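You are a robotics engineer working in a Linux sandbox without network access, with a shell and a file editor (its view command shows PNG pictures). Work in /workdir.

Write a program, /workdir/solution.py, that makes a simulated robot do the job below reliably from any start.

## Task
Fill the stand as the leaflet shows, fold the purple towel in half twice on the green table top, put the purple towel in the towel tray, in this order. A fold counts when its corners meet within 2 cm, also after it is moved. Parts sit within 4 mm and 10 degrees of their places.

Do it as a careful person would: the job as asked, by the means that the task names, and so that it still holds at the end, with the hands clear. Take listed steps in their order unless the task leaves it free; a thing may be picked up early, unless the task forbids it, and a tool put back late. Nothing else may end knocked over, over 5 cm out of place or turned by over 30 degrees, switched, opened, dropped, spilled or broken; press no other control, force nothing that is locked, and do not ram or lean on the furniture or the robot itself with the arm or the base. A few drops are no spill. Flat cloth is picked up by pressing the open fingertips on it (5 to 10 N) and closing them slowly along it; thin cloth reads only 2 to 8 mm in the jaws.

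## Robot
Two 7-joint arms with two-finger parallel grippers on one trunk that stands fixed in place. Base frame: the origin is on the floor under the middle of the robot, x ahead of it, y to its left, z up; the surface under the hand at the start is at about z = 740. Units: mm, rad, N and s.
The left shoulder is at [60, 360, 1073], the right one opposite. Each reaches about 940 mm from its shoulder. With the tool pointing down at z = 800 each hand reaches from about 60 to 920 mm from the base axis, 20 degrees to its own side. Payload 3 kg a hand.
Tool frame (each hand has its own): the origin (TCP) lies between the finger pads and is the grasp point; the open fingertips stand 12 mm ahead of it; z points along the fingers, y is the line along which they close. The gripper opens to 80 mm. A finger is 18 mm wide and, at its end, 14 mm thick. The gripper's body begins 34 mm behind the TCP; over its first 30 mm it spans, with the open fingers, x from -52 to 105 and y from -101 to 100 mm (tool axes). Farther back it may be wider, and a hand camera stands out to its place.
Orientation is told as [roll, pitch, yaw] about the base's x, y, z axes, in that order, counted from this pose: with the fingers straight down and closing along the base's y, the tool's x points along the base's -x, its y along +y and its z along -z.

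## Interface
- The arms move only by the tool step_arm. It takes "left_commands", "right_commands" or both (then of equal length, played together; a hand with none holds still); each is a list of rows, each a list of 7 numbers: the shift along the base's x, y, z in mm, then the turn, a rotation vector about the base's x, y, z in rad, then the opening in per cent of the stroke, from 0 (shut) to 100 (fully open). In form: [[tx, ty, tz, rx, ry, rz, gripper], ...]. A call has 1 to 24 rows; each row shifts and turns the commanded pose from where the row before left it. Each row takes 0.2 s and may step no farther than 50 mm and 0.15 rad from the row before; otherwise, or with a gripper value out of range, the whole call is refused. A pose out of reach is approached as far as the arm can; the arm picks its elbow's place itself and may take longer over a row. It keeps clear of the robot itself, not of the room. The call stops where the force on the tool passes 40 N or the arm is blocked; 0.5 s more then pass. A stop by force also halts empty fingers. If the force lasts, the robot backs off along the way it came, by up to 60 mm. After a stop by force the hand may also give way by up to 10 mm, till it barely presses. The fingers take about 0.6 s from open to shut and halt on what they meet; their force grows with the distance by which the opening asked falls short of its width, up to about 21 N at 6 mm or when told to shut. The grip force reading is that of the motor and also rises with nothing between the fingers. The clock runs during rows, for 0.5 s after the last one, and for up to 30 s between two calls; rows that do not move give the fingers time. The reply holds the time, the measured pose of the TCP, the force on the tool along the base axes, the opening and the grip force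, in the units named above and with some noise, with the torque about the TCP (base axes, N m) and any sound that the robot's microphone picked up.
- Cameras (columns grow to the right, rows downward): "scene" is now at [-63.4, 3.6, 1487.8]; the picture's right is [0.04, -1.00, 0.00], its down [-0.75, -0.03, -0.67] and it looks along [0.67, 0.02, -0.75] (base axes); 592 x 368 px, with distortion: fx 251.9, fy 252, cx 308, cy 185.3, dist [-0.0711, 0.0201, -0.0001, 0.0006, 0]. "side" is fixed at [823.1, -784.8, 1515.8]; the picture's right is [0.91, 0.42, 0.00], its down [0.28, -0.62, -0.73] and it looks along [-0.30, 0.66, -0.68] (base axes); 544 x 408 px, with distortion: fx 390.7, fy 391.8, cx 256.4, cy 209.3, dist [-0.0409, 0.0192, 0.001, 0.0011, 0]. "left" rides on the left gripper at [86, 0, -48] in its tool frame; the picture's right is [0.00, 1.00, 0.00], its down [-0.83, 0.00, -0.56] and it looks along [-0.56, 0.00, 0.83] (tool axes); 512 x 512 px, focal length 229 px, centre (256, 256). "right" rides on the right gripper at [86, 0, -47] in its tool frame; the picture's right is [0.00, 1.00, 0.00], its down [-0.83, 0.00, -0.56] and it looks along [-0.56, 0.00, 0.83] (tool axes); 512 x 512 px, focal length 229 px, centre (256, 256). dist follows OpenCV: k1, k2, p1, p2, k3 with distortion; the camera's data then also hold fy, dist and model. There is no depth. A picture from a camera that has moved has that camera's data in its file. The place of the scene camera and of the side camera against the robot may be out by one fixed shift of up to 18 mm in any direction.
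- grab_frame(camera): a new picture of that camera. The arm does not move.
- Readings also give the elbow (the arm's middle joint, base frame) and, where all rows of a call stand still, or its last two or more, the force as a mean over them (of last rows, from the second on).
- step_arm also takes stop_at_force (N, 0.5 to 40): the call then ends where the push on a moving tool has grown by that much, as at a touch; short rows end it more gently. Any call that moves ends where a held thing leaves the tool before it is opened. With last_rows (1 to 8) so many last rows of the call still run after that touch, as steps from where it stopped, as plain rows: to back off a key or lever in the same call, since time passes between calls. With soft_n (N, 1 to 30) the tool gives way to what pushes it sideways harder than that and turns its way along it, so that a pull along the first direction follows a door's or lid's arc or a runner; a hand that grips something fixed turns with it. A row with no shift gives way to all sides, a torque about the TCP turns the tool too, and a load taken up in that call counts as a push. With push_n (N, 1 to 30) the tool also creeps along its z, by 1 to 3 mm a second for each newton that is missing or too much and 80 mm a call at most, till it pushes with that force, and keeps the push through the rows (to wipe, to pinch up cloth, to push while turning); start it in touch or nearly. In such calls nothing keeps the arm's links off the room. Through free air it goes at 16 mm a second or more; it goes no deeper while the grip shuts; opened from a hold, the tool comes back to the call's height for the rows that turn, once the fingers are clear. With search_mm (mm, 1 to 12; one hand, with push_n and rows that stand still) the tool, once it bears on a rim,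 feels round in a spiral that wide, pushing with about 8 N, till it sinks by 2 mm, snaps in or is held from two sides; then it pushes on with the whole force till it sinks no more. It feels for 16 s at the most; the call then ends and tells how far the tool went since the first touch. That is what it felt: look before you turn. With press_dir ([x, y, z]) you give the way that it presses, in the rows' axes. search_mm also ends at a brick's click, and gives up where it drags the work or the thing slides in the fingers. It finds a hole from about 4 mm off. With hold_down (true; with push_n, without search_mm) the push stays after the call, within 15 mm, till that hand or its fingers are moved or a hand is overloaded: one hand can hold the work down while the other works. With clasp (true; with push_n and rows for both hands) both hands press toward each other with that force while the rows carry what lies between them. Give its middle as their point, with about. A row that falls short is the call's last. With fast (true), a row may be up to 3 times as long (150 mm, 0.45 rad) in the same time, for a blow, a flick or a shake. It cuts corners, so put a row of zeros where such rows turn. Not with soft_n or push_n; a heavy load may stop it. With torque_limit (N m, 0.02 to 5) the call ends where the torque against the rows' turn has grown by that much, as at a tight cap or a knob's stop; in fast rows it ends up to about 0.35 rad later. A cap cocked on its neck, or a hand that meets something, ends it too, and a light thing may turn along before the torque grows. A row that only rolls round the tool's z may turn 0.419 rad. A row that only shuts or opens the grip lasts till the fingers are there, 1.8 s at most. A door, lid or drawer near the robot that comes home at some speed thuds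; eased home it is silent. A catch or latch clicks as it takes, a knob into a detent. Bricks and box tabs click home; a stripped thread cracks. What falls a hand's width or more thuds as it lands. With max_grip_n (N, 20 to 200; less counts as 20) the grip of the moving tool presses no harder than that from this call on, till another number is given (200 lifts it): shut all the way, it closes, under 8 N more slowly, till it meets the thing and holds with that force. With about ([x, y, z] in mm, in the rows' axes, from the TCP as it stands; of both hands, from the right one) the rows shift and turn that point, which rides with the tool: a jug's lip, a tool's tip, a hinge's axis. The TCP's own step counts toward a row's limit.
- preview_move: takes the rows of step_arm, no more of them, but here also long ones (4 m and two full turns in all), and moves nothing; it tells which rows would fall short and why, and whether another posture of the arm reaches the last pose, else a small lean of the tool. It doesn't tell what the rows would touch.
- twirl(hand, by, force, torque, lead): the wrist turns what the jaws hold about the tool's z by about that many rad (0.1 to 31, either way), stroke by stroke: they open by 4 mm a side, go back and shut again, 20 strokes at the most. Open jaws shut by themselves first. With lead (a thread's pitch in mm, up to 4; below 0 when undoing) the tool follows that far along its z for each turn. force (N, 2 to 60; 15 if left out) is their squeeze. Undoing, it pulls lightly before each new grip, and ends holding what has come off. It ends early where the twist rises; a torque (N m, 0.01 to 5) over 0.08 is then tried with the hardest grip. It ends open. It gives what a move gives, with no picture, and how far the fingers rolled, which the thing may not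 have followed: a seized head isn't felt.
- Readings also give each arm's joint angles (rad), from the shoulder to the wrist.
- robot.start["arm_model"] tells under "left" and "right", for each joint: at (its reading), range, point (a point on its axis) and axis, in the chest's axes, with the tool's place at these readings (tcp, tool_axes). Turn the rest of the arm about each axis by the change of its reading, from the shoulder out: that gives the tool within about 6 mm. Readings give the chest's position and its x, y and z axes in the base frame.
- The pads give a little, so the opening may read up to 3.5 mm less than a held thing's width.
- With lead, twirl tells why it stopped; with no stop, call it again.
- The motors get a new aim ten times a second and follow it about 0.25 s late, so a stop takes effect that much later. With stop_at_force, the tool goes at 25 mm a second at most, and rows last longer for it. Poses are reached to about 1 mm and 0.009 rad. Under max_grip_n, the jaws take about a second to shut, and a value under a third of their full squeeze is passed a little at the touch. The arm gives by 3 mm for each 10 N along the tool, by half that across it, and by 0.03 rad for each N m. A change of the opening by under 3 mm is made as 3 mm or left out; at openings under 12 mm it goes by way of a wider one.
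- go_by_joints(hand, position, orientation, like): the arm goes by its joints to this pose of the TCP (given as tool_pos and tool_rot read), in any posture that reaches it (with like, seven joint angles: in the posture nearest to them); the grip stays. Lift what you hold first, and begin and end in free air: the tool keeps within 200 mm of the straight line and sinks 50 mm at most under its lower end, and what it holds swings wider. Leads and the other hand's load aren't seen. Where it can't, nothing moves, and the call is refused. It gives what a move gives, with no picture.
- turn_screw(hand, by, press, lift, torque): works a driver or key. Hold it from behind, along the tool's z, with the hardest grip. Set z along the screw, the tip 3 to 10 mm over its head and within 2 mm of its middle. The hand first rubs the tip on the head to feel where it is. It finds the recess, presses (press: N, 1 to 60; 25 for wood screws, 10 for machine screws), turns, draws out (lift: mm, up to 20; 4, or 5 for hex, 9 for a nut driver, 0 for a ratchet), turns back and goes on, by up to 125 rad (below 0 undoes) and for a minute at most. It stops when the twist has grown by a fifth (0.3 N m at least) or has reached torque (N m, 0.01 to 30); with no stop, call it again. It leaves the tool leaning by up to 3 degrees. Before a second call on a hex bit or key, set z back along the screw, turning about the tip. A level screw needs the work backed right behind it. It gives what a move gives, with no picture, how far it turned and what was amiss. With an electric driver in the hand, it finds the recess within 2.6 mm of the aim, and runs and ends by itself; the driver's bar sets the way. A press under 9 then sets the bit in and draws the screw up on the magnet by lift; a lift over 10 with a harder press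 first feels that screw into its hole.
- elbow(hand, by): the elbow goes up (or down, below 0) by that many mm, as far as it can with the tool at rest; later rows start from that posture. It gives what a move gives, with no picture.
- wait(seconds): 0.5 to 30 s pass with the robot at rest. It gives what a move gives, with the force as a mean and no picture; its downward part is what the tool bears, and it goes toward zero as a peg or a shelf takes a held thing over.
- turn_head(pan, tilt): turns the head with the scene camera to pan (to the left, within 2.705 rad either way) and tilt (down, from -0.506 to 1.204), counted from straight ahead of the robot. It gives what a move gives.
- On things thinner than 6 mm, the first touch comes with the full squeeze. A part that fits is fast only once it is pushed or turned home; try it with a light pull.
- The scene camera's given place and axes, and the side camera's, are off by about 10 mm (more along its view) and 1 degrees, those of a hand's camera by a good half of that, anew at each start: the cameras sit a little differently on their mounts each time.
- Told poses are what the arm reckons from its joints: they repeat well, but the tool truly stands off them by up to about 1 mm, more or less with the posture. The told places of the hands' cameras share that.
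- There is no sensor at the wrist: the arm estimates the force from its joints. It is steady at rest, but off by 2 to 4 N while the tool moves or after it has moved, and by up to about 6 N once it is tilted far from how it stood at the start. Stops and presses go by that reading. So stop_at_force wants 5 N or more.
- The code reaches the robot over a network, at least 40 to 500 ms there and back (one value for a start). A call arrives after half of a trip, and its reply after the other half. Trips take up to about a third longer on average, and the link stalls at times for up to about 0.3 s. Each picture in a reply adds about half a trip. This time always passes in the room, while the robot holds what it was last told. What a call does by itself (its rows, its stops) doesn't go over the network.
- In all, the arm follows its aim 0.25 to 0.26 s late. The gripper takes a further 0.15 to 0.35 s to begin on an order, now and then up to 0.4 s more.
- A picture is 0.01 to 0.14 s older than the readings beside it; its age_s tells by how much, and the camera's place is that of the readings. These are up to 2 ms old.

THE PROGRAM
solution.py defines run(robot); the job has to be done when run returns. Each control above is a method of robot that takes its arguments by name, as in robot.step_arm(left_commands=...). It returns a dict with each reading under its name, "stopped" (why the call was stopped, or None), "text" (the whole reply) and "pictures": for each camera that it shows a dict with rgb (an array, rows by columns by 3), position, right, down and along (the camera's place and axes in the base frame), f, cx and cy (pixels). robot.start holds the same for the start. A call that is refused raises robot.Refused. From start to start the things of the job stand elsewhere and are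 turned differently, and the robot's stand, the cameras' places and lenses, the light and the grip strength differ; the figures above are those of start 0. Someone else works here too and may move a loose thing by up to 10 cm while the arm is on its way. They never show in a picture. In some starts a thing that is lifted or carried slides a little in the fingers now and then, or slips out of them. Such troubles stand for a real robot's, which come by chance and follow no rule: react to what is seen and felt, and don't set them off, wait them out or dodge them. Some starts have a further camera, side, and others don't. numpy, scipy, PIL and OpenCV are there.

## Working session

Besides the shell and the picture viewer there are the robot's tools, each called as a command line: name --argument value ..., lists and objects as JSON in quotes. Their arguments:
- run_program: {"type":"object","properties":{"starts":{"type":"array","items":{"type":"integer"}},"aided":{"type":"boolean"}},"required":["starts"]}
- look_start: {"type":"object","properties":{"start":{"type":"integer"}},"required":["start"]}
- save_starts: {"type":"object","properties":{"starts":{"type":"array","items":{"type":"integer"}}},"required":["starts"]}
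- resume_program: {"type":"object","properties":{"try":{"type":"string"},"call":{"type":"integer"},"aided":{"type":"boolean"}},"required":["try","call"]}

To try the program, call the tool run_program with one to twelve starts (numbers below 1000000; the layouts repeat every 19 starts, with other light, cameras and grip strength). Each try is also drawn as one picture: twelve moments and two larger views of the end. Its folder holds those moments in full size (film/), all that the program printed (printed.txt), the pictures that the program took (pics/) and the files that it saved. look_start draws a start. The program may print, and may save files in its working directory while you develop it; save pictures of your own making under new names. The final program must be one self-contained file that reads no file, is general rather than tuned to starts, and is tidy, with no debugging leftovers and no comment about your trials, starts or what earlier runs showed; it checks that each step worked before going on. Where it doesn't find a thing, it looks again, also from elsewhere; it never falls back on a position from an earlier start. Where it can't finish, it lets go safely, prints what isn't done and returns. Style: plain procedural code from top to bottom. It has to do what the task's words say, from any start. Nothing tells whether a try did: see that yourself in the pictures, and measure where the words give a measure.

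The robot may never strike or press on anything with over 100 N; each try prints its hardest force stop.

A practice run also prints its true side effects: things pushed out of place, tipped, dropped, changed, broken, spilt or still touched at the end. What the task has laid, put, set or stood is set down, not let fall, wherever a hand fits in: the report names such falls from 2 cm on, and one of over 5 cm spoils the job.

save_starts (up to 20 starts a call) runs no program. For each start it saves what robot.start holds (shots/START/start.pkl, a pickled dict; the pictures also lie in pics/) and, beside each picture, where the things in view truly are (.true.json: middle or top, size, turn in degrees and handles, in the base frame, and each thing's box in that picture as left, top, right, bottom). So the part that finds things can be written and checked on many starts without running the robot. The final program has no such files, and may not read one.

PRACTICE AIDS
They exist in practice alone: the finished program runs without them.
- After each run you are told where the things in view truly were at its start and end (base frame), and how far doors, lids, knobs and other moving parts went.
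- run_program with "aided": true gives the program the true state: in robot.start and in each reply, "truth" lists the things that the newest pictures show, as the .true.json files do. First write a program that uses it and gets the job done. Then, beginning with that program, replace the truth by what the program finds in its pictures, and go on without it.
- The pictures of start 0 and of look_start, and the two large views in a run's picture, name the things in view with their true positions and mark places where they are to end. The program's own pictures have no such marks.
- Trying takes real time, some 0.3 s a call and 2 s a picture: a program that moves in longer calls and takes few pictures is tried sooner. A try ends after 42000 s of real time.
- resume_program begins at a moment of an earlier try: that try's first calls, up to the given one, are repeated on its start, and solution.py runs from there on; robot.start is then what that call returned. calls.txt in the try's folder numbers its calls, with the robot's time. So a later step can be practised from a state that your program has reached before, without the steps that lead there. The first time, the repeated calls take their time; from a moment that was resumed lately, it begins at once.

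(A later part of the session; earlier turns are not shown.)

View /workdir/v/a.png

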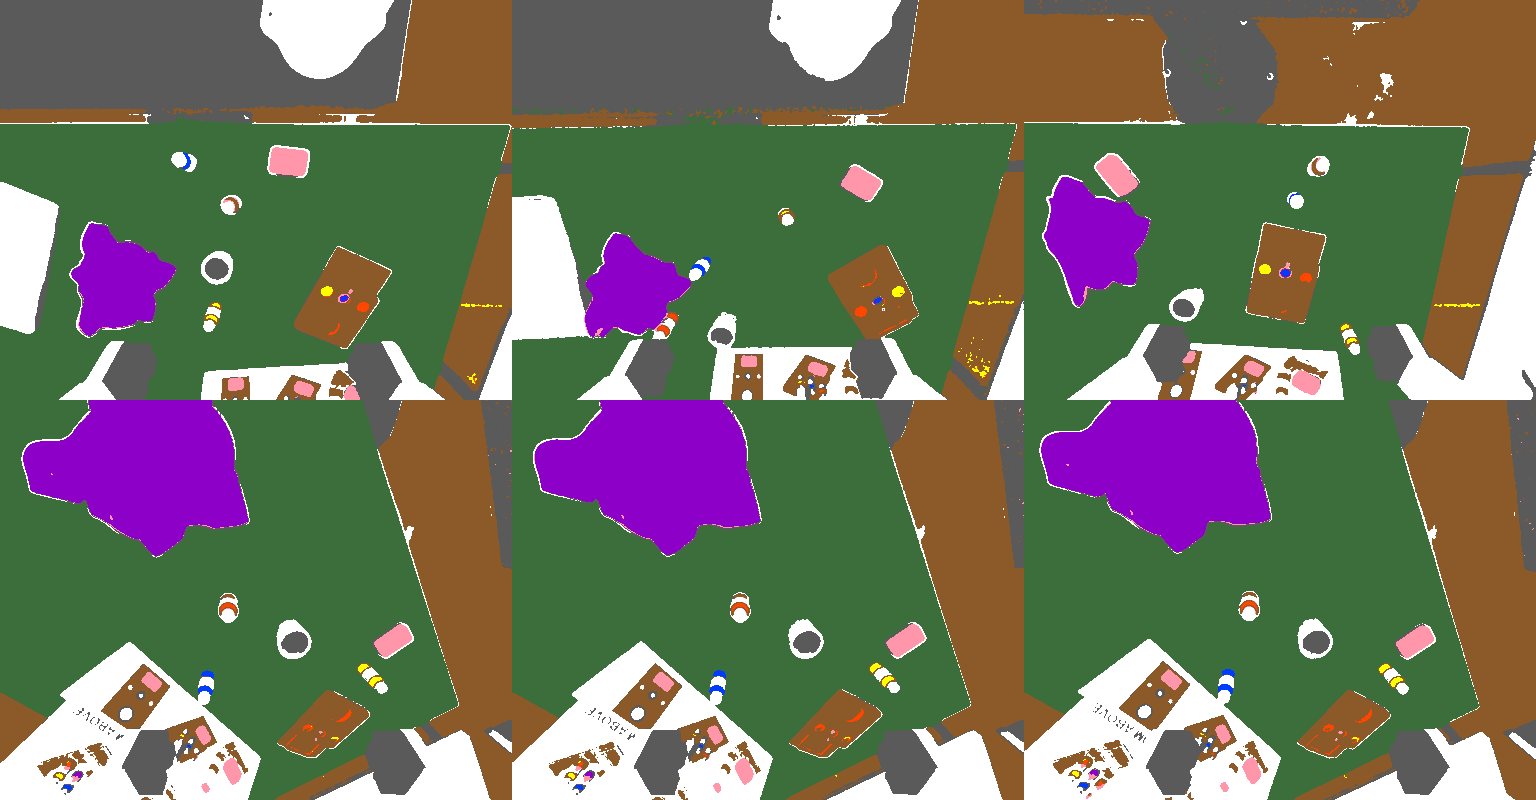

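```bash
cd /workdir; ls; wc -l src/*
```

```text
cal1.py
col.py
dv.py
lib0.py
m1.py
mont.py
pics
runs
shots
solution.py
src
start0
t1.py
t2.py
v
  216 src/p1_move.py
  309 src/p2_see.py
  525 total
```

```bash
cd /workdir; cat src/p1_move.py
```

```text
"""Fill the guest stand, fold the purple towel twice and lay it in the towel tray.

Lengths are in mm and angles in rad, in the robot's base frame. A tool pose is
[x, y, z, yaw, pitch, roll]; the place of a thing on the table is [x, y, yaw].
"""
from types import SimpleNamespace

import cv2
import numpy as np
from scipy.ndimage import map_coordinates
from scipy.optimize import least_squares
from scipy.spatial.transform import Rotation

TABLE = 740.0
HANDS = ("left", "right")
SIDE = {"left": 1, "right": -1}
OTHER = {"left": "right", "right": "left"}
TOOL_DOWN = np.diag([-1.0, 1.0, -1.0])
CAMERA_IN_TOOL = np.array([86.0, 0.0, -48.0])
STROKE = 80.0
TRAVEL = TABLE + 135


class Unfinished(Exception):
    """A step could not be done."""


# ---------------------------------------------------------------- geometry

def unit(vector):
    return vector / max(np.linalg.norm(vector), 1e-9)


def heading(angle):
    return np.array([np.cos(angle), np.sin(angle)])


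def bearing(vector):
    return float(np.arctan2(vector[1], vector[0]))


def near_angle(angle, reference, period=2 * np.pi):
    """The angle, shifted by whole periods to lie nearest to the reference."""
    return reference + (angle - reference + period / 2) % period - period / 2


def turned(points, yaw):
    """Points (2-D or 3-D) turned about the vertical."""
    points = np.array(points, float)
    cos, sin = np.cos(yaw), np.sin(yaw)
    points[..., :2] = points[..., :2] @ np.array([[cos, sin], [-sin, cos]])
    return points


def placed(points, place):
    """Points of a thing's own frame, in the base frame when it stands at the place."""
    points = turned(points, place[2])
    points[..., :2] += place[:2]
    return points


def at_height(points, z):
    points = np.asarray(points, float)
    return np.concatenate([points, np.full(points.shape[:-1] + (1,), z)], axis=-1)


def lattice(*axes):
    return np.stack(np.meshgrid(*axes, indexing="ij"), axis=-1).reshape(-1, len(axes)).astype(float)


def pose_at(xy, z, yaw, pitch=0.0, roll=0.0):
    return np.array([xy[0], xy[1], z, yaw, pitch, roll], float)


def raised(pose, by):
    return pose + np.array([0, 0, by, 0, 0, 0])


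def at_level(pose, z):
    return raised(pose, z - pose[2])


def tool_axes(pose):
    return Rotation.from_euler("xyz", pose[[5, 4, 3]]).as_matrix() @ TOOL_DOWN


# ---------------------------------------------------------------- the arms

def shoulder(hand):
    return np.array([60.0, 360.0 * SIDE[hand], 1073.0])


def middle_yaw(hand, xy):
    """The tool's yaw with the last joint in the middle of its range."""
    return bearing(xy[:2] - shoulder(hand)[:2]) - SIDE[hand] * np.pi / 4


def wrist_yaw(hand, xy, yaw):
    return near_angle(yaw, middle_yaw(hand, xy))


def reach_margin(hand, pose):
    """How far the wrist is from being stretched out or folded up; below 0 is out of reach."""
    along = tool_axes(pose)[:, 2]
    back = shoulder(hand) - (pose[:3] - 207 * along)
    distance = np.hypot(back @ along, np.linalg.norm(back - (back @ along) * along) - 88)
    return min(712 - distance, distance - 215)


def tool_pose(bot, hand):
    roll, pitch, yaw = bot.reply[hand + "_tool_rot"]
    last_joint = bot.reply[hand + "_joint angles"][6]
    position = np.array(bot.reply[hand + "_tool_pos"], float)
    expected = middle_yaw(hand, position) + SIDE[hand] * (last_joint + np.pi / 4)
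    return np.r_[position, near_angle(yaw, expected), pitch, roll]


def finger_gap(bot, hand):
    return bot.reply[hand + "_finger_gap"]


def rows_along(start, poses, openings):
    """The rows of step_arm that lead from the start through the poses."""
    rows = []
    for pose, opening in zip(poses, openings):
        turn = Rotation.from_matrix(tool_axes(pose) @ tool_axes(start).T).as_rotvec()
        rows.append([float(v) for v in (*(pose[:3] - start[:3]), *turn, 100 * opening / STROKE)])
        start = pose
    return rows


def send(bot, rows, **options):
    """Play each hand's rows; tells whether all of them ran."""
    count = len(next(iter(rows.values())))
    for hand in rows:
        bot.opening[hand] = rows[hand][-1][6] * STROKE / 100
    for first in range(0, count, 24):
        commands = {hand + "_commands": rows[hand][first:first + 24] for hand in rows}
        bot.reply = bot.robot.step_arm(**commands, **options)
        if bot.reply["stopped"]:
            return False
    return True


def move(bot, ways, step=45.0, opening=None, **options):
    """Lead each hand in `ways` through its pose or poses, starting and ending gently."""
    ways = {hand: np.vstack([tool_pose(bot, hand), way]) for hand, way in ways.items()}
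    legs = np.max([np.maximum(np.linalg.norm(np.diff(way[:, :3], axis=0), axis=1) / step,
                              np.linalg.norm(np.diff(way[:, 3:], axis=0), axis=1) / 0.125)
                   for way in ways.values()], axis=0)
    marks = np.r_[0, np.cumsum(legs + 1e-6)]
    if marks[-1] > 2.1:
        speeds = np.r_[0.35, 0.7, np.ones(int(np.ceil(marks[-1] - 2.1))), 0.7, 0.35]
    else:
        speeds = np.ones(int(np.ceil(marks[-1])))
    times = np.cumsum(speeds) / speeds.sum() * marks[-1]
    rows = {}
    for hand, way in ways.items():
        poses = np.array([np.interp(times, marks, column) for column in way.T]).T
        gap = bot.opening[hand] if opening is None else opening
        rows[hand] = rows_along(way[0], poses, [gap] * len(poses))
    return send(bot, rows, **options)


def set_fingers(bot, hands, openings, **options):
    rows = [[0.0] * 6 + [100 * float(opening) / STROKE] for opening in openings]
    return send(bot, {hand: rows for hand in hands}, **options)


def arrived(bot, hand, pose, within=4.0):
    now = tool_pose(bot, hand)
    return np.linalg.norm(now[:3] - pose[:3]) < within and np.abs(now[3:] - pose[3:]).max() < 0.05


def can_follow(bot, hand, way):
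    """Asks the robot whether the hand can go through the poses from where it is."""
    way = np.vstack([tool_pose(bot, hand), way])
    poses = [a + (b - a) * share for a, b in zip(way, way[1:]) for share in (0.34, 0.67, 1.0)]
    rows = rows_along(way[0], poses, [bot.opening[hand]] * len(poses))
    try:
        return "fall short" not in bot.robot.preview_move(**{hand + "_commands": rows})["text"]
    except bot.robot.Refused:
        return False


def straighten(bot, hand, pose):
    """Go by the joints to a pose in free air, with the elbow up and a little outward."""
    azimuth = bearing(pose[:2] - shoulder(hand)[:2])
    last_joint = SIDE[hand] * (pose[3] - azimuth)
    like = [-SIDE[hand] * azimuth, 0.2, 0.0, 1.9, 0.0, 1.1, float(np.clip(last_joint, -3.5, 2.0))]
    orientation = [float(pose[5]), float(pose[4]), near_angle(float(pose[3]), 0.0)]
    try:
        bot.reply = bot.robot.go_by_joints(hand=hand, position=[float(v) for v in pose[:3]],
                                           orientation=orientation, like=like)
    except bot.robot.Refused:
        return False
    return arrived(bot, hand, pose)


def rest_pose(hand):
    return pose_at((360, 540 * SIDE[hand]), 1090, 0.0)


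def travel(bot, goals, level=TRAVEL, opening=None):
    """Take empty hands up, across and down to their goals."""
    ways = {}
    for hand, goal in goals.items():
        now = tool_pose(bot, hand)
        ways[hand] = [at_level(now, max(now[2], level)), at_level(goal, max(goal[2], level)), goal]
    move(bot, ways, opening=opening)
    for hand, goal in goals.items():
        if not arrived(bot, hand, goal):
            move(bot, {hand: ways[hand][1:]})
    return all(arrived(bot, hand, goal) for hand, goal in goals.items())
```

```bash
cd /workdir; cat src/p2_see.py; cat t1.py; cat dv.py
```

```text
# ---------------------------------------------------------------- pictures

# A pixel's tone is log(red / green), log(blue / green) and log(green), counted from the table's.
GREEN, WHITE, WOOD, PINK, PURPLE, ORANGE, YELLOW, BLUE, GREY = (1 << bit for bit in range(9))
PALETTE = {GREEN: (0.0, 0.0), WHITE: (0.17, 0.07), WOOD: (0.38, -0.30), PINK: (0.45, 0.15),
           PURPLE: (0.45, 0.48), ORANGE: (0.74, -0.64), YELLOW: (0.29, -0.90), BLUE: (-0.32, 0.48)}
ANY = 511
BRIGHTNESS, REDNESS, BLUE_LIGHT = (0.6, 0.4, 0.0), (1.0, -1.0, 0.0), (0.0, 0.0, 1.0)
FINGER_ROW = 322


def read_picture(bot, hand, picture):
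    rgb = cv2.GaussianBlur(np.asarray(picture["rgb"], np.float32), (0, 0), 0.7)
    logs = np.log(rgb + 6)
    tone = np.dstack([logs[..., 0] - logs[..., 1], logs[..., 2] - logs[..., 1], logs[..., 1]])
    sparse = tone[::4, ::4].reshape(-1, 3)
    green = sparse[(sparse[:, 0] < 0) & (sparse[:, 0] - sparse[:, 1] < 0.3) & (sparse[:, 1] < -0.05)
                   & (sparse[:, 0] + sparse[:, 1] < -0.24) & (sparse[:, 2] > 3.8)]
    if len(green) > 600:
        bot.table_tone[hand] = np.median(green, axis=0)
    tone -= bot.table_tone[hand]
    distances = [(tone[..., 0] - a) ** 2 + (tone[..., 1] - b) ** 2 for a, b in PALETTE.values()]
    colour = np.array(list(PALETTE), np.uint16)[np.argmin(distances, axis=0)]
    colour[(colour == WHITE) & (tone[..., 2] < -0.35)] = GREY
    view = SimpleNamespace(hand=hand, rgb=rgb, tone=tone, colour=colour, focal=float(picture["f"]),
                           centre=np.array([picture["cx"], picture["cy"]], float) - 0.5,
                           told_origin=np.array(picture["position"], float),
                           told_axes=np.array([picture[k] for k in ("right", "down", "along")], float))
    return correct_view(view, bot.mount_error[hand])


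def correct_view(view, error):
    """Apply the mount error of the camera: a shift in mm and a turn in mrad, in its own axes."""
    view.origin = view.told_origin + error[:3] @ view.told_axes
    view.axes = Rotation.from_rotvec(error[3:] / 1000).as_matrix() @ view.told_axes
    return view


def look(bot, hand):
    return read_picture(bot, hand, bot.robot.grab_frame(camera=hand)["pictures"][hand])


def project(view, points):
    local = (points - view.origin) @ view.axes.T
    return view.focal * local[..., :2] / np.maximum(local[..., 2:], 1e-3) + view.centre


def in_sight(view, pixels):
    return ((pixels[..., 0] >= 1) & (pixels[..., 0] <= view.colour.shape[1] - 2)
            & (pixels[..., 1] >= 1) & (pixels[..., 1] <= FINGER_ROW))


def colours_at(view, points):
    """The colour seen toward each point; 0 where the point is not in sight."""
    pixels = project(view, points)
    seen = in_sight(view, pixels)
    index = np.where(seen[..., None], pixels + 0.5, 0).astype(int)
    return view.colour[index[..., 1], index[..., 0]] * seen


def viewpoint(target, yaw, pitch, distance, right=0.0, down=-0.2):
    """The tool pose whose camera has the target at this distance and place in the picture."""
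    pose = pose_at((0, 0), 0, yaw, pitch)
    ray = unit(np.array([-0.56 - 0.83 * down, right, 0.83 - 0.56 * down]))
    pose[:3] = target - tool_axes(pose) @ (CAMERA_IN_TOOL + distance * ray)
    return pose


# ---------------------------------------------------------------- shapes of the things

def circle(radius, z, count, centre=(0, 0)):
    """Points of a level circle and their outward normals."""
    normals = at_height(heading(np.arange(count) * 2 * np.pi / count).T, 0)
    return at_height(centre, TABLE + z) + radius * normals, normals


def rectangle(x0, x1, y0, y1, z, count, sides=range(4)):
    """Points on the sides of a level rectangle and their outward normals."""
    corners = np.array([(x1, y0), (x1, y1), (x0, y1), (x0, y0), (x1, y0)], float)
    shares = np.linspace(0.12, 0.88, count)[:, None]
    points = [corners[i] + shares * (corners[i + 1] - corners[i]) for i in sides]
    normals = [np.tile(heading(i * np.pi / 2), (count, 1)) for i in sides]
    return at_height(np.vstack(points), TABLE + z), at_height(np.vstack(normals), 0)


def facing_up(points):
    points = np.atleast_2d(np.array(points, float))
    return points, np.tile([0.0, 0.0, 1.0], (len(points), 1))


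def surface(patches, top, turns):
    """A thing's look: points, normals and colours. The first point is always in view from above.

    `top` is its height and `turns` the angles in which it is looked for.
    """
    return SimpleNamespace(points=np.vstack([p for (p, _), _ in patches]),
                           normals=np.vstack([n for (_, n), _ in patches]),
                           colours=np.concatenate([[c] * len(p) for (p, _), c in patches]).astype(np.uint16),
                           top=TABLE + top, turns=np.atleast_1d(turns))


def outline(pieces):
    """A thing's edges: points, normals and the colour mix that grows outward across each."""
    return SimpleNamespace(points=np.vstack([p for (p, _), _ in pieces]),
                           normals=np.vstack([n for (_, n), _ in pieces]),
                           mixes=np.vstack([[mix] * len(p) for (p, _), mix in pieces]))


ALL_ROUND = np.arange(-np.pi, np.pi, np.pi / 24)
HALF_ROUND = ALL_ROUND[12:36]
STAND_TOP = TABLE + 22
STAND_FLOOR = TABLE + 6
BEAKER_HOLE = (0.0, 63.5)
BOTTLE_HOLES = {ORANGE: (-43.0, -6.5), BLUE: (0.0, -6.5), YELLOW: (43.0, -6.5)}
SOAP_DISH = (0.0, -65.3)

STAND_LOOK = surface(
    [(facing_up(lattice([0, -56, -28, 28, 56], [22, 30], [STAND_TOP])), WOOD),
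     (facing_up(lattice([-56, -38, 38, 56], [50, 70, 90], [STAND_TOP])), WOOD),
     (facing_up(lattice([-56, -20, 20, 56], [-55, -72, -90], [STAND_FLOOR])), WOOD | PINK),
     (facing_up(circle(5, 17, 8, BOTTLE_HOLES[BLUE])[0]), BLUE | GREY | WHITE),
     (facing_up(rectangle(-76, 76, -109, 109, 12, 7)[0]), ANY - WOOD)], 22, ALL_ROUND)
STAND_EDGES = outline(
    [(circle(25.7, 22, 36, BEAKER_HOLE), BRIGHTNESS)]
    + [(circle(14.4, 22, 20, hole), BRIGHTNESS) for hole in BOTTLE_HOLES.values()]
    + [(rectangle(-64, 64, -34, 97.5, 22, 16, range(3)), np.negative(REDNESS)),
       (rectangle(-34.4, 34.4, -88.8, -41.7, 14, 8), BRIGHTNESS)])

TRAY_FLOOR = TABLE + 4
TRAY_LOOK = surface(
    [(facing_up(lattice([0, -60, 60], [0, -100, 100], [TRAY_FLOOR])), WHITE | GREY | PURPLE),
     (facing_up(rectangle(-100, 100, -140, 140, 15, 8)[0]), WHITE | GREY),
     (facing_up(rectangle(-122, 122, -162, 162, 15, 8)[0]), GREEN | PURPLE)], 25, HALF_ROUND)


def on_leaflet(across, up):
    """Points of the leaning leaflet, from the middle of its lower edge."""
    spots = lattice(across, up)
    return np.c_[0.47 * spots[:, 1], spots[:, 0], TABLE + 0.88 * spots[:, 1]]


LEAFLET_LOOK = surface(
    [(facing_up(on_leaflet(np.r_[0, np.linspace(-200, 200, 20)], [7])), WHITE),
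     (facing_up(on_leaflet([-202, 202], [20, 40, 70, 100, 140, 180])), WHITE),
     (facing_up(lattice([-8], np.linspace(-200, 200, 20), [TABLE])), GREEN),
     (facing_up(lattice([0, 5, 10], [-220, 220], [TABLE])), GREEN)], 265, np.linspace(-0.5, 0.5, 21))


def bottle_walls(colour):
    return [(circle(13.3, z, 10), c) for z, c in ((6, colour), (14, colour), (34, WHITE | GREY), (52, colour))]


def laid_down(patches, height, radius):
    """The patches of an upright round thing, laid on its side with its top toward +x."""
    turn = np.array([[0, 0, -1], [0, 1, 0], [1, 0, 0]])
    middle = np.array([0, 0, TABLE + height / 2])
    return [(((points - middle) @ turn + [0, 0, TABLE + radius], normals @ turn), colour)
            for (points, normals), colour in patches]


def bottle(name, colour):
    cap = [(facing_up(np.vstack([[0, 0, TABLE + 76], circle(5.5, 76, 8)[0]])), WHITE)]
    shoulders = [(facing_up(circle(11.5, 57, 10)[0]), colour | WHITE)]
    upright = surface(cap + shoulders + [(facing_up(circle(11.8, 56, 10)[0]), colour)] + bottle_walls(colour)
                      + [(facing_up(circle(17, 76, 8)[0]), ANY - WHITE)], 76, 0.0)
    lying = surface([(facing_up(lattice([-27, -33, -22, 13, 17], [0, -6, 6], [TABLE + 25])), colour),
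                     (facing_up(lattice([-10, -2, 6, 28, 34], [0, -5, 5], [TABLE + 23])), WHITE | GREY),
                     (facing_up(rectangle(-46, 46, -21, 21, 13, 4)[0]), ANY - colour - WHITE)], 27, ALL_ROUND)
    edges = outline([(circle(9, 76, 28), np.negative(BLUE_LIGHT))])
    return SimpleNamespace(name=name, looks={"upright": upright, "lying": lying}, edges=edges, radius=13.5,
                           width=27.0, grip_height=50.0, seat=BOTTLE_HOLES[colour], is_round=True)


def beaker():
    upright = surface([(facing_up(circle(24.2, 75, 20)[0]), WHITE),
                       (facing_up(circle(9, 75, 8)[0]), GREY | GREEN),
                       (facing_up(circle(15, 75, 8)[0]), GREY | WHITE),
                       (circle(25, 40, 8), WHITE | GREY),
                       (facing_up(circle(33, 75, 16)[0]), GREEN | GREY | PURPLE | WOOD)], 75, 0.0)
    lying = surface([(facing_up(lattice([0, -15, 15, -30, 30], [0, -12, 12], [TABLE + 48])), WHITE),
                     (facing_up(rectangle(-50, 50, -36, 36, 25, 5)[0]), GREEN | PURPLE | WOOD)], 51, HALF_ROUND)
    edges = outline([(circle(25.7, 75, 36), np.negative(BRIGHTNESS)), (circle(22.9, 75, 36), BRIGHTNESS)])
    return SimpleNamespace(name="beaker", looks={"upright": upright, "lying": lying}, edges=edges, radius=26.0,
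                           width=51.0, grip_height=56.0, seat=BEAKER_HOLE, is_round=True)


def soap():
    def block(length, width, height):
        x, y = length / 2, width / 2
        return surface([(facing_up(lattice([0, 5 - x, x - 5], [0, 5 - y, y - 5], [TABLE + height])), PINK),
                        (facing_up(rectangle(4 - x, x - 4, 4 - y, y - 4, height, 4)[0]), PINK),
                        (facing_up(rectangle(-x - 7, x + 7, -y - 7, y + 7, height / 2, 4)[0]), ANY - PINK)],
                       height, HALF_ROUND)

    edges = outline([(rectangle(-32, 32, -21, 21, 18, 12), np.negative(REDNESS))])
    return SimpleNamespace(name="soap", looks={"upright": block(64, 42, 22), "lying": block(64, 22, 42)},
                           edges=edges, radius=36.0, width=64.0, grip_height=23.0, seat=SOAP_DISH, is_round=False)


def leaflet_parts():
    """The parts, in the order of the leaflet's steps."""
    return [beaker(), bottle("shampoo", ORANGE), bottle("bath foam", BLUE), bottle("lotion", YELLOW), soap()]


# ---------------------------------------------------------------- finding things

def likeness(views, shape, spots, yaw, lift=0.0):
    """For each spot, the share of the shape's points in sight that show their colour there."""
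    normals = turned(shape.normals, yaw)
    points = turned(shape.points, yaw)[None] + at_height(spots, lift)[:, None]
    hits, seen = np.zeros(len(spots)), np.zeros(len(spots))
    for view in views:
        colours = colours_at(view, points)
        colours[np.einsum("spk,pk->sp", view.origin - points, normals) <= 0] = 0
        hits += np.count_nonzero(colours & shape.colours, axis=1)
        seen += np.count_nonzero(colours, axis=1)
    return hits / np.maximum(seen, 0.6 * len(shape.points))


def find(views, shape, spots, spacing, lift=0.0):
    """The place among the spots where the shape fits the views best, and its likeness."""
    marks = at_height(spots, shape.points[0, 2] + lift)
    if np.abs(shape.points[0, :2]).max() < 30:
        spots = spots[np.any([colours_at(v, marks) & shape.colours[0] for v in views], axis=0)
                      | (len(shape.turns) == 1 and shape.points[0, 0] != 0)]
    if not len(spots):
        return np.zeros(3), 0.0
    scores = np.array([likeness(views, shape, spots, yaw, lift) for yaw in shape.turns])
    turn, spot = np.unravel_index(scores.argmax(), scores.shape)
    steps = np.linspace(-1.5, 1.5, 9)
    turns = shape.turns[turn] + (steps * 0.09 if len(shape.turns) > 1 else np.zeros(1))
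    spots = spots[spot] + lattice(steps * spacing, steps * spacing)
    scores = np.array([likeness(views, shape, spots, yaw, lift) for yaw in turns])
    turn, spot = np.nonzero(scores >= scores.max() - 0.02)
    return np.r_[spots[spot].mean(axis=0), turns[turn].mean()], scores.max()


def spots_round(xy, reach, spacing):
    steps = np.arange(-reach, reach + 1, spacing)
    return np.asarray(xy[:2]) + lattice(steps, steps)


def trace_edges(view, edges, place, reach, lift=0.0):
    """Where the edges show in the view: which were found, their pixels and normals there."""
    points = placed(edges.points, place) + [0, 0, lift]
    normals = turned(edges.normals, place[2])
    pixels = project(view, points)
    along = project(view, points + np.cross(normals, [0, 0, 1])) - pixels
    across = along[:, ::-1] * [-1, 1] / np.linalg.norm(along, axis=1, keepdims=True)
    across *= np.sign(np.sum((project(view, points + normals) - pixels) * across, axis=1, keepdims=True))
    offsets = np.arange(-reach - 1, reach + 1.01, 0.5)
    probes = pixels[:, None] + across[:, None] * offsets[:, None]
    values = sum(map_coordinates(view.rgb[..., k], [probes[..., 1], probes[..., 0]], order=1, mode="nearest")
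                 * edges.mixes[:, k:k + 1] for k in range(3))
    slope = values[:, 2:] - values[:, :-2]
    peak = np.argmax(slope[:, 1:-1], axis=1) + 1
    before, best, after = (slope[np.arange(len(peak)), peak + k] for k in (-1, 0, 1))
    shift = offsets[peak + 1] + np.clip((before - after) / np.minimum(before - 2 * best + after, -1e-6), -2, 2) / 4
    against_table = edges.mixes.sum(axis=1) == 0
    side_hidden = np.sum((view.origin - points) * normals, axis=1) < 0
    found = (best > 3) & in_sight(view, pixels) & (side_hidden | ~against_table)
    return found, (pixels + across * shift[:, None])[found], across[found]


def edge_errors(view, edges, place, lift, traced):
    found, pixels, across = traced
    return np.sum((project(view, placed(edges.points[found], place) + [0, 0, lift]) - pixels) * across, axis=1)


def fit_edges(view, edges, place, lift=0.0, loose_height=False):
    """The place refined on the edges in the view, the height shift, and the share of edges that agree."""
    guess = np.r_[place, lift]
    stiffness = np.array([0.01, 0.01, 0.5, 0.02 if loose_height else 100.0])
    for reach in (9, 6, 3, 2):
        traced = trace_edges(view, edges, guess[:3], reach, guess[3])
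        if traced[0].sum() < 12:
            return place, lift, 0.0
        start = np.r_[guess[:3], lift]
        guess = least_squares(lambda v: np.r_[edge_errors(view, edges, v[:3], v[3], traced), (v - start) * stiffness],
                              guess, loss="cauchy", f_scale=reach / 5, x_scale=[1, 1, 0.01, 1]).x
    agree = np.abs(edge_errors(view, edges, guess[:3], guess[3], traced)) < 0.7
    return guess[:3], guess[3], agree.sum() / len(edges.points)


def calibrate(bot, views, stand):
    """Find how the hand cameras truly sit, from views of the stand; returns its place."""
    traced = []
    for view in views:
        place = find([view], STAND_LOOK, spots_round(stand, 24, 6), 4)[0]
        place, lift, agree = fit_edges(view, STAND_EDGES, place, loose_height=True)
        if agree > 0.3:
            traced.append((view, trace_edges(view, STAND_EDGES, place, 2, lift)))

    def errors(values):
        mounts = dict(zip(HANDS, values[4:].reshape(2, 6)))
        misses = [edge_errors(correct_view(view, mounts[view.hand]), STAND_EDGES, values[:3], values[3], edges)
                  for view, edges in traced]
        return np.concatenate(misses + [values[4:] * np.tile([0.06] * 3 + [0.03] * 3, 2), values[3:4]])

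    if any(sum(view.hand == hand for view, _ in traced) < least for hand, least in zip(HANDS, (3, 2))):
        return None
    values = least_squares(errors, np.r_[stand, np.zeros(13)], loss="soft_l1", f_scale=0.5).x
    fit = least_squares(errors, values, loss="cauchy", f_scale=0.4)
    if np.median(np.abs(fit.fun)) > 0.35:
        return None
    bot.mount_error = dict(zip(HANDS, fit.x[4:].reshape(2, 6)))
    return fit.x[:3]


import sys,time
exec(open('src/p1_move.py').read()+open('src/p2_see.py').read())
from dv import things,runpics,tile,pickle
np.set_printoptions(precision=1,suppress=True,linewidth=170)
def newbot(): return SimpleNamespace(table_tone={h:np.array([-.13,-.23,4.87]) for h in HANDS},mount_error={h:np.zeros(6) for h in HANDS})
NAMES={'beaker':'guest beaker','shampoo':'small shampoo bottle','bath foam':'small bath foam bottle','lotion':'small lotion bottle','soap':'guest soap'}
if __name__=='__main__':
  for i in (1,5,6,10,11,18):
    bot=newbot(); P=runpics(i); T=things(i); V=[read_picture(bot,v['hand'],v['pic']) for v in P]
    t0=time.time(); over=V[:2]
    sp=lattice(np.arange(200,1000,8.),np.arange(-750,750,8.))
    st,sc=find(over,STAND_LOOK,sp,8); t=T['guest stand']; print(i,'stand',st[:2]-t['centre'][:2],round(np.degrees(near_angle(st[2]-np.radians(t['yaw']),0)),1),round(sc,2),round(time.time()-t0,1))
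    for sub in ([2,3,4,5,6,7,8],[2,3,5,6,8],[2,3,6,8]):
        bot=newbot(); W=[read_picture(bot,P[k]['hand'],P[k]['pic']) for k in sub+[14,15,16]]
        s=calibrate(bot,W,st); print('  cal',s is not None and s[:2]-t['centre'][:2],bot.mount_error['left'],bot.mount_error['right'])
    for v in V: correct_view(v,bot.mount_error[v.hand])
    t0=time.time()
    p,sc=find(over,TRAY_LOOK,sp[::2],8); t=T['towel tray']; print('  tray',p[:2]-t['centre'][:2],round(np.degrees(near_angle(p[2]-np.radians(t['yaw']),0,np.pi)),1),round(sc,2),round(time.time()-t0,1),end='')
    t0=time.time();p,sc=find(over,LEAFLET_LOOK,sp,8); print('  leaflet',p[:2],round(np.degrees(p[2]),1),round(sc,2),round(time.time()-t0,1))
    sp=lattice(np.arange(200,900,5.),np.arange(-150,700,5.))
    for part in leaflet_parts():
        t=T[NAMES[part.name]]; t0=time.time(); out=[]
        for k,sh in part.looks.items():
            p,sc=find(over,sh,sp,5); out.append(f"{k} {p[:2]-t['centre'][:2]} {sc:.2f}")
        print('    ',part.name,*out,round(time.time()-t0,1))
def labelimg(v):
    C={GREEN:(60,110,60),WHITE:(255,255,255),WOOD:(140,90,40),PINK:(255,150,170),PURPLE:(140,0,200),ORANGE:(255,70,0),YELLOW:(255,255,0),BLUE:(0,60,255),GREY:(90,90,90)}
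    im=np.zeros(v.colour.shape+(3,),np.uint8)
    for k,c in C.items(): im[v.colour==k]=c
    return im
import numpy as np, cv2, pickle, json, glob
from scipy.spatial.transform import Rotation as Rot
def proj(p,X):
    d=np.asarray(X,float)-p['position']; z=d@p['along']; x=d@p['right']/z; y=d@p['down']/z
    if 'dist' in p:
        k1,k2,p1,p2,k3=p['dist']; r2=x*x+y*y; s=1+k1*r2+k2*r2*r2+k3*r2**3
        x,y=x*s+2*p1*x*y+p2*(r2+2*x*x), y*s+p1*(r2+2*y*y)+2*p2*x*y
    return np.stack([p['f']*x+p['cx'],p.get('fy',p['f'])*y+p['cy']],-1)
def ortho(p,c,yaw,z,w,h,res,off=0):
    u,v=np.meshgrid((np.arange(int(w/res))+.5)*res-w/2,h/2-(np.arange(int(h/res))+.5)*res)
    X=np.stack([c[0]+u*np.cos(yaw)-v*np.sin(yaw),c[1]+u*np.sin(yaw)+v*np.cos(yaw),u*0+z],-1)
    m=(proj(p,X)+off).astype(np.float32)
    return cv2.remap(p['rgb'],m[...,0],m[...,1],cv2.INTER_CUBIC)
def things(i):
    T={}
    for f in glob.glob(f'/workdir/shots/{i}/pics/*.true.json'):
        for t in json.load(open(f))['things']:
            if t['name']!='towel tray' or 'centre' in t: T[t['name']]=t
    return T
def tile(ims,cols,out):
    H=max(i.shape[0] for i in ims); W=max(i.shape[1] for i in ims)
    ims=[np.pad(i,((0,H-i.shape[0]),(0,W-i.shape[1]),(0,0))) for i in ims]
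    while len(ims)%cols: ims.append(ims[0]*0)
    cv2.imwrite(out,np.vstack([np.hstack(ims[r:r+cols]) for r in range(0,len(ims),cols)])[:,:,::-1])
def runpics(i,run='007'): return pickle.load(open(f'/workdir/runs/{run}_start{i}/pics.pkl','rb'))
```

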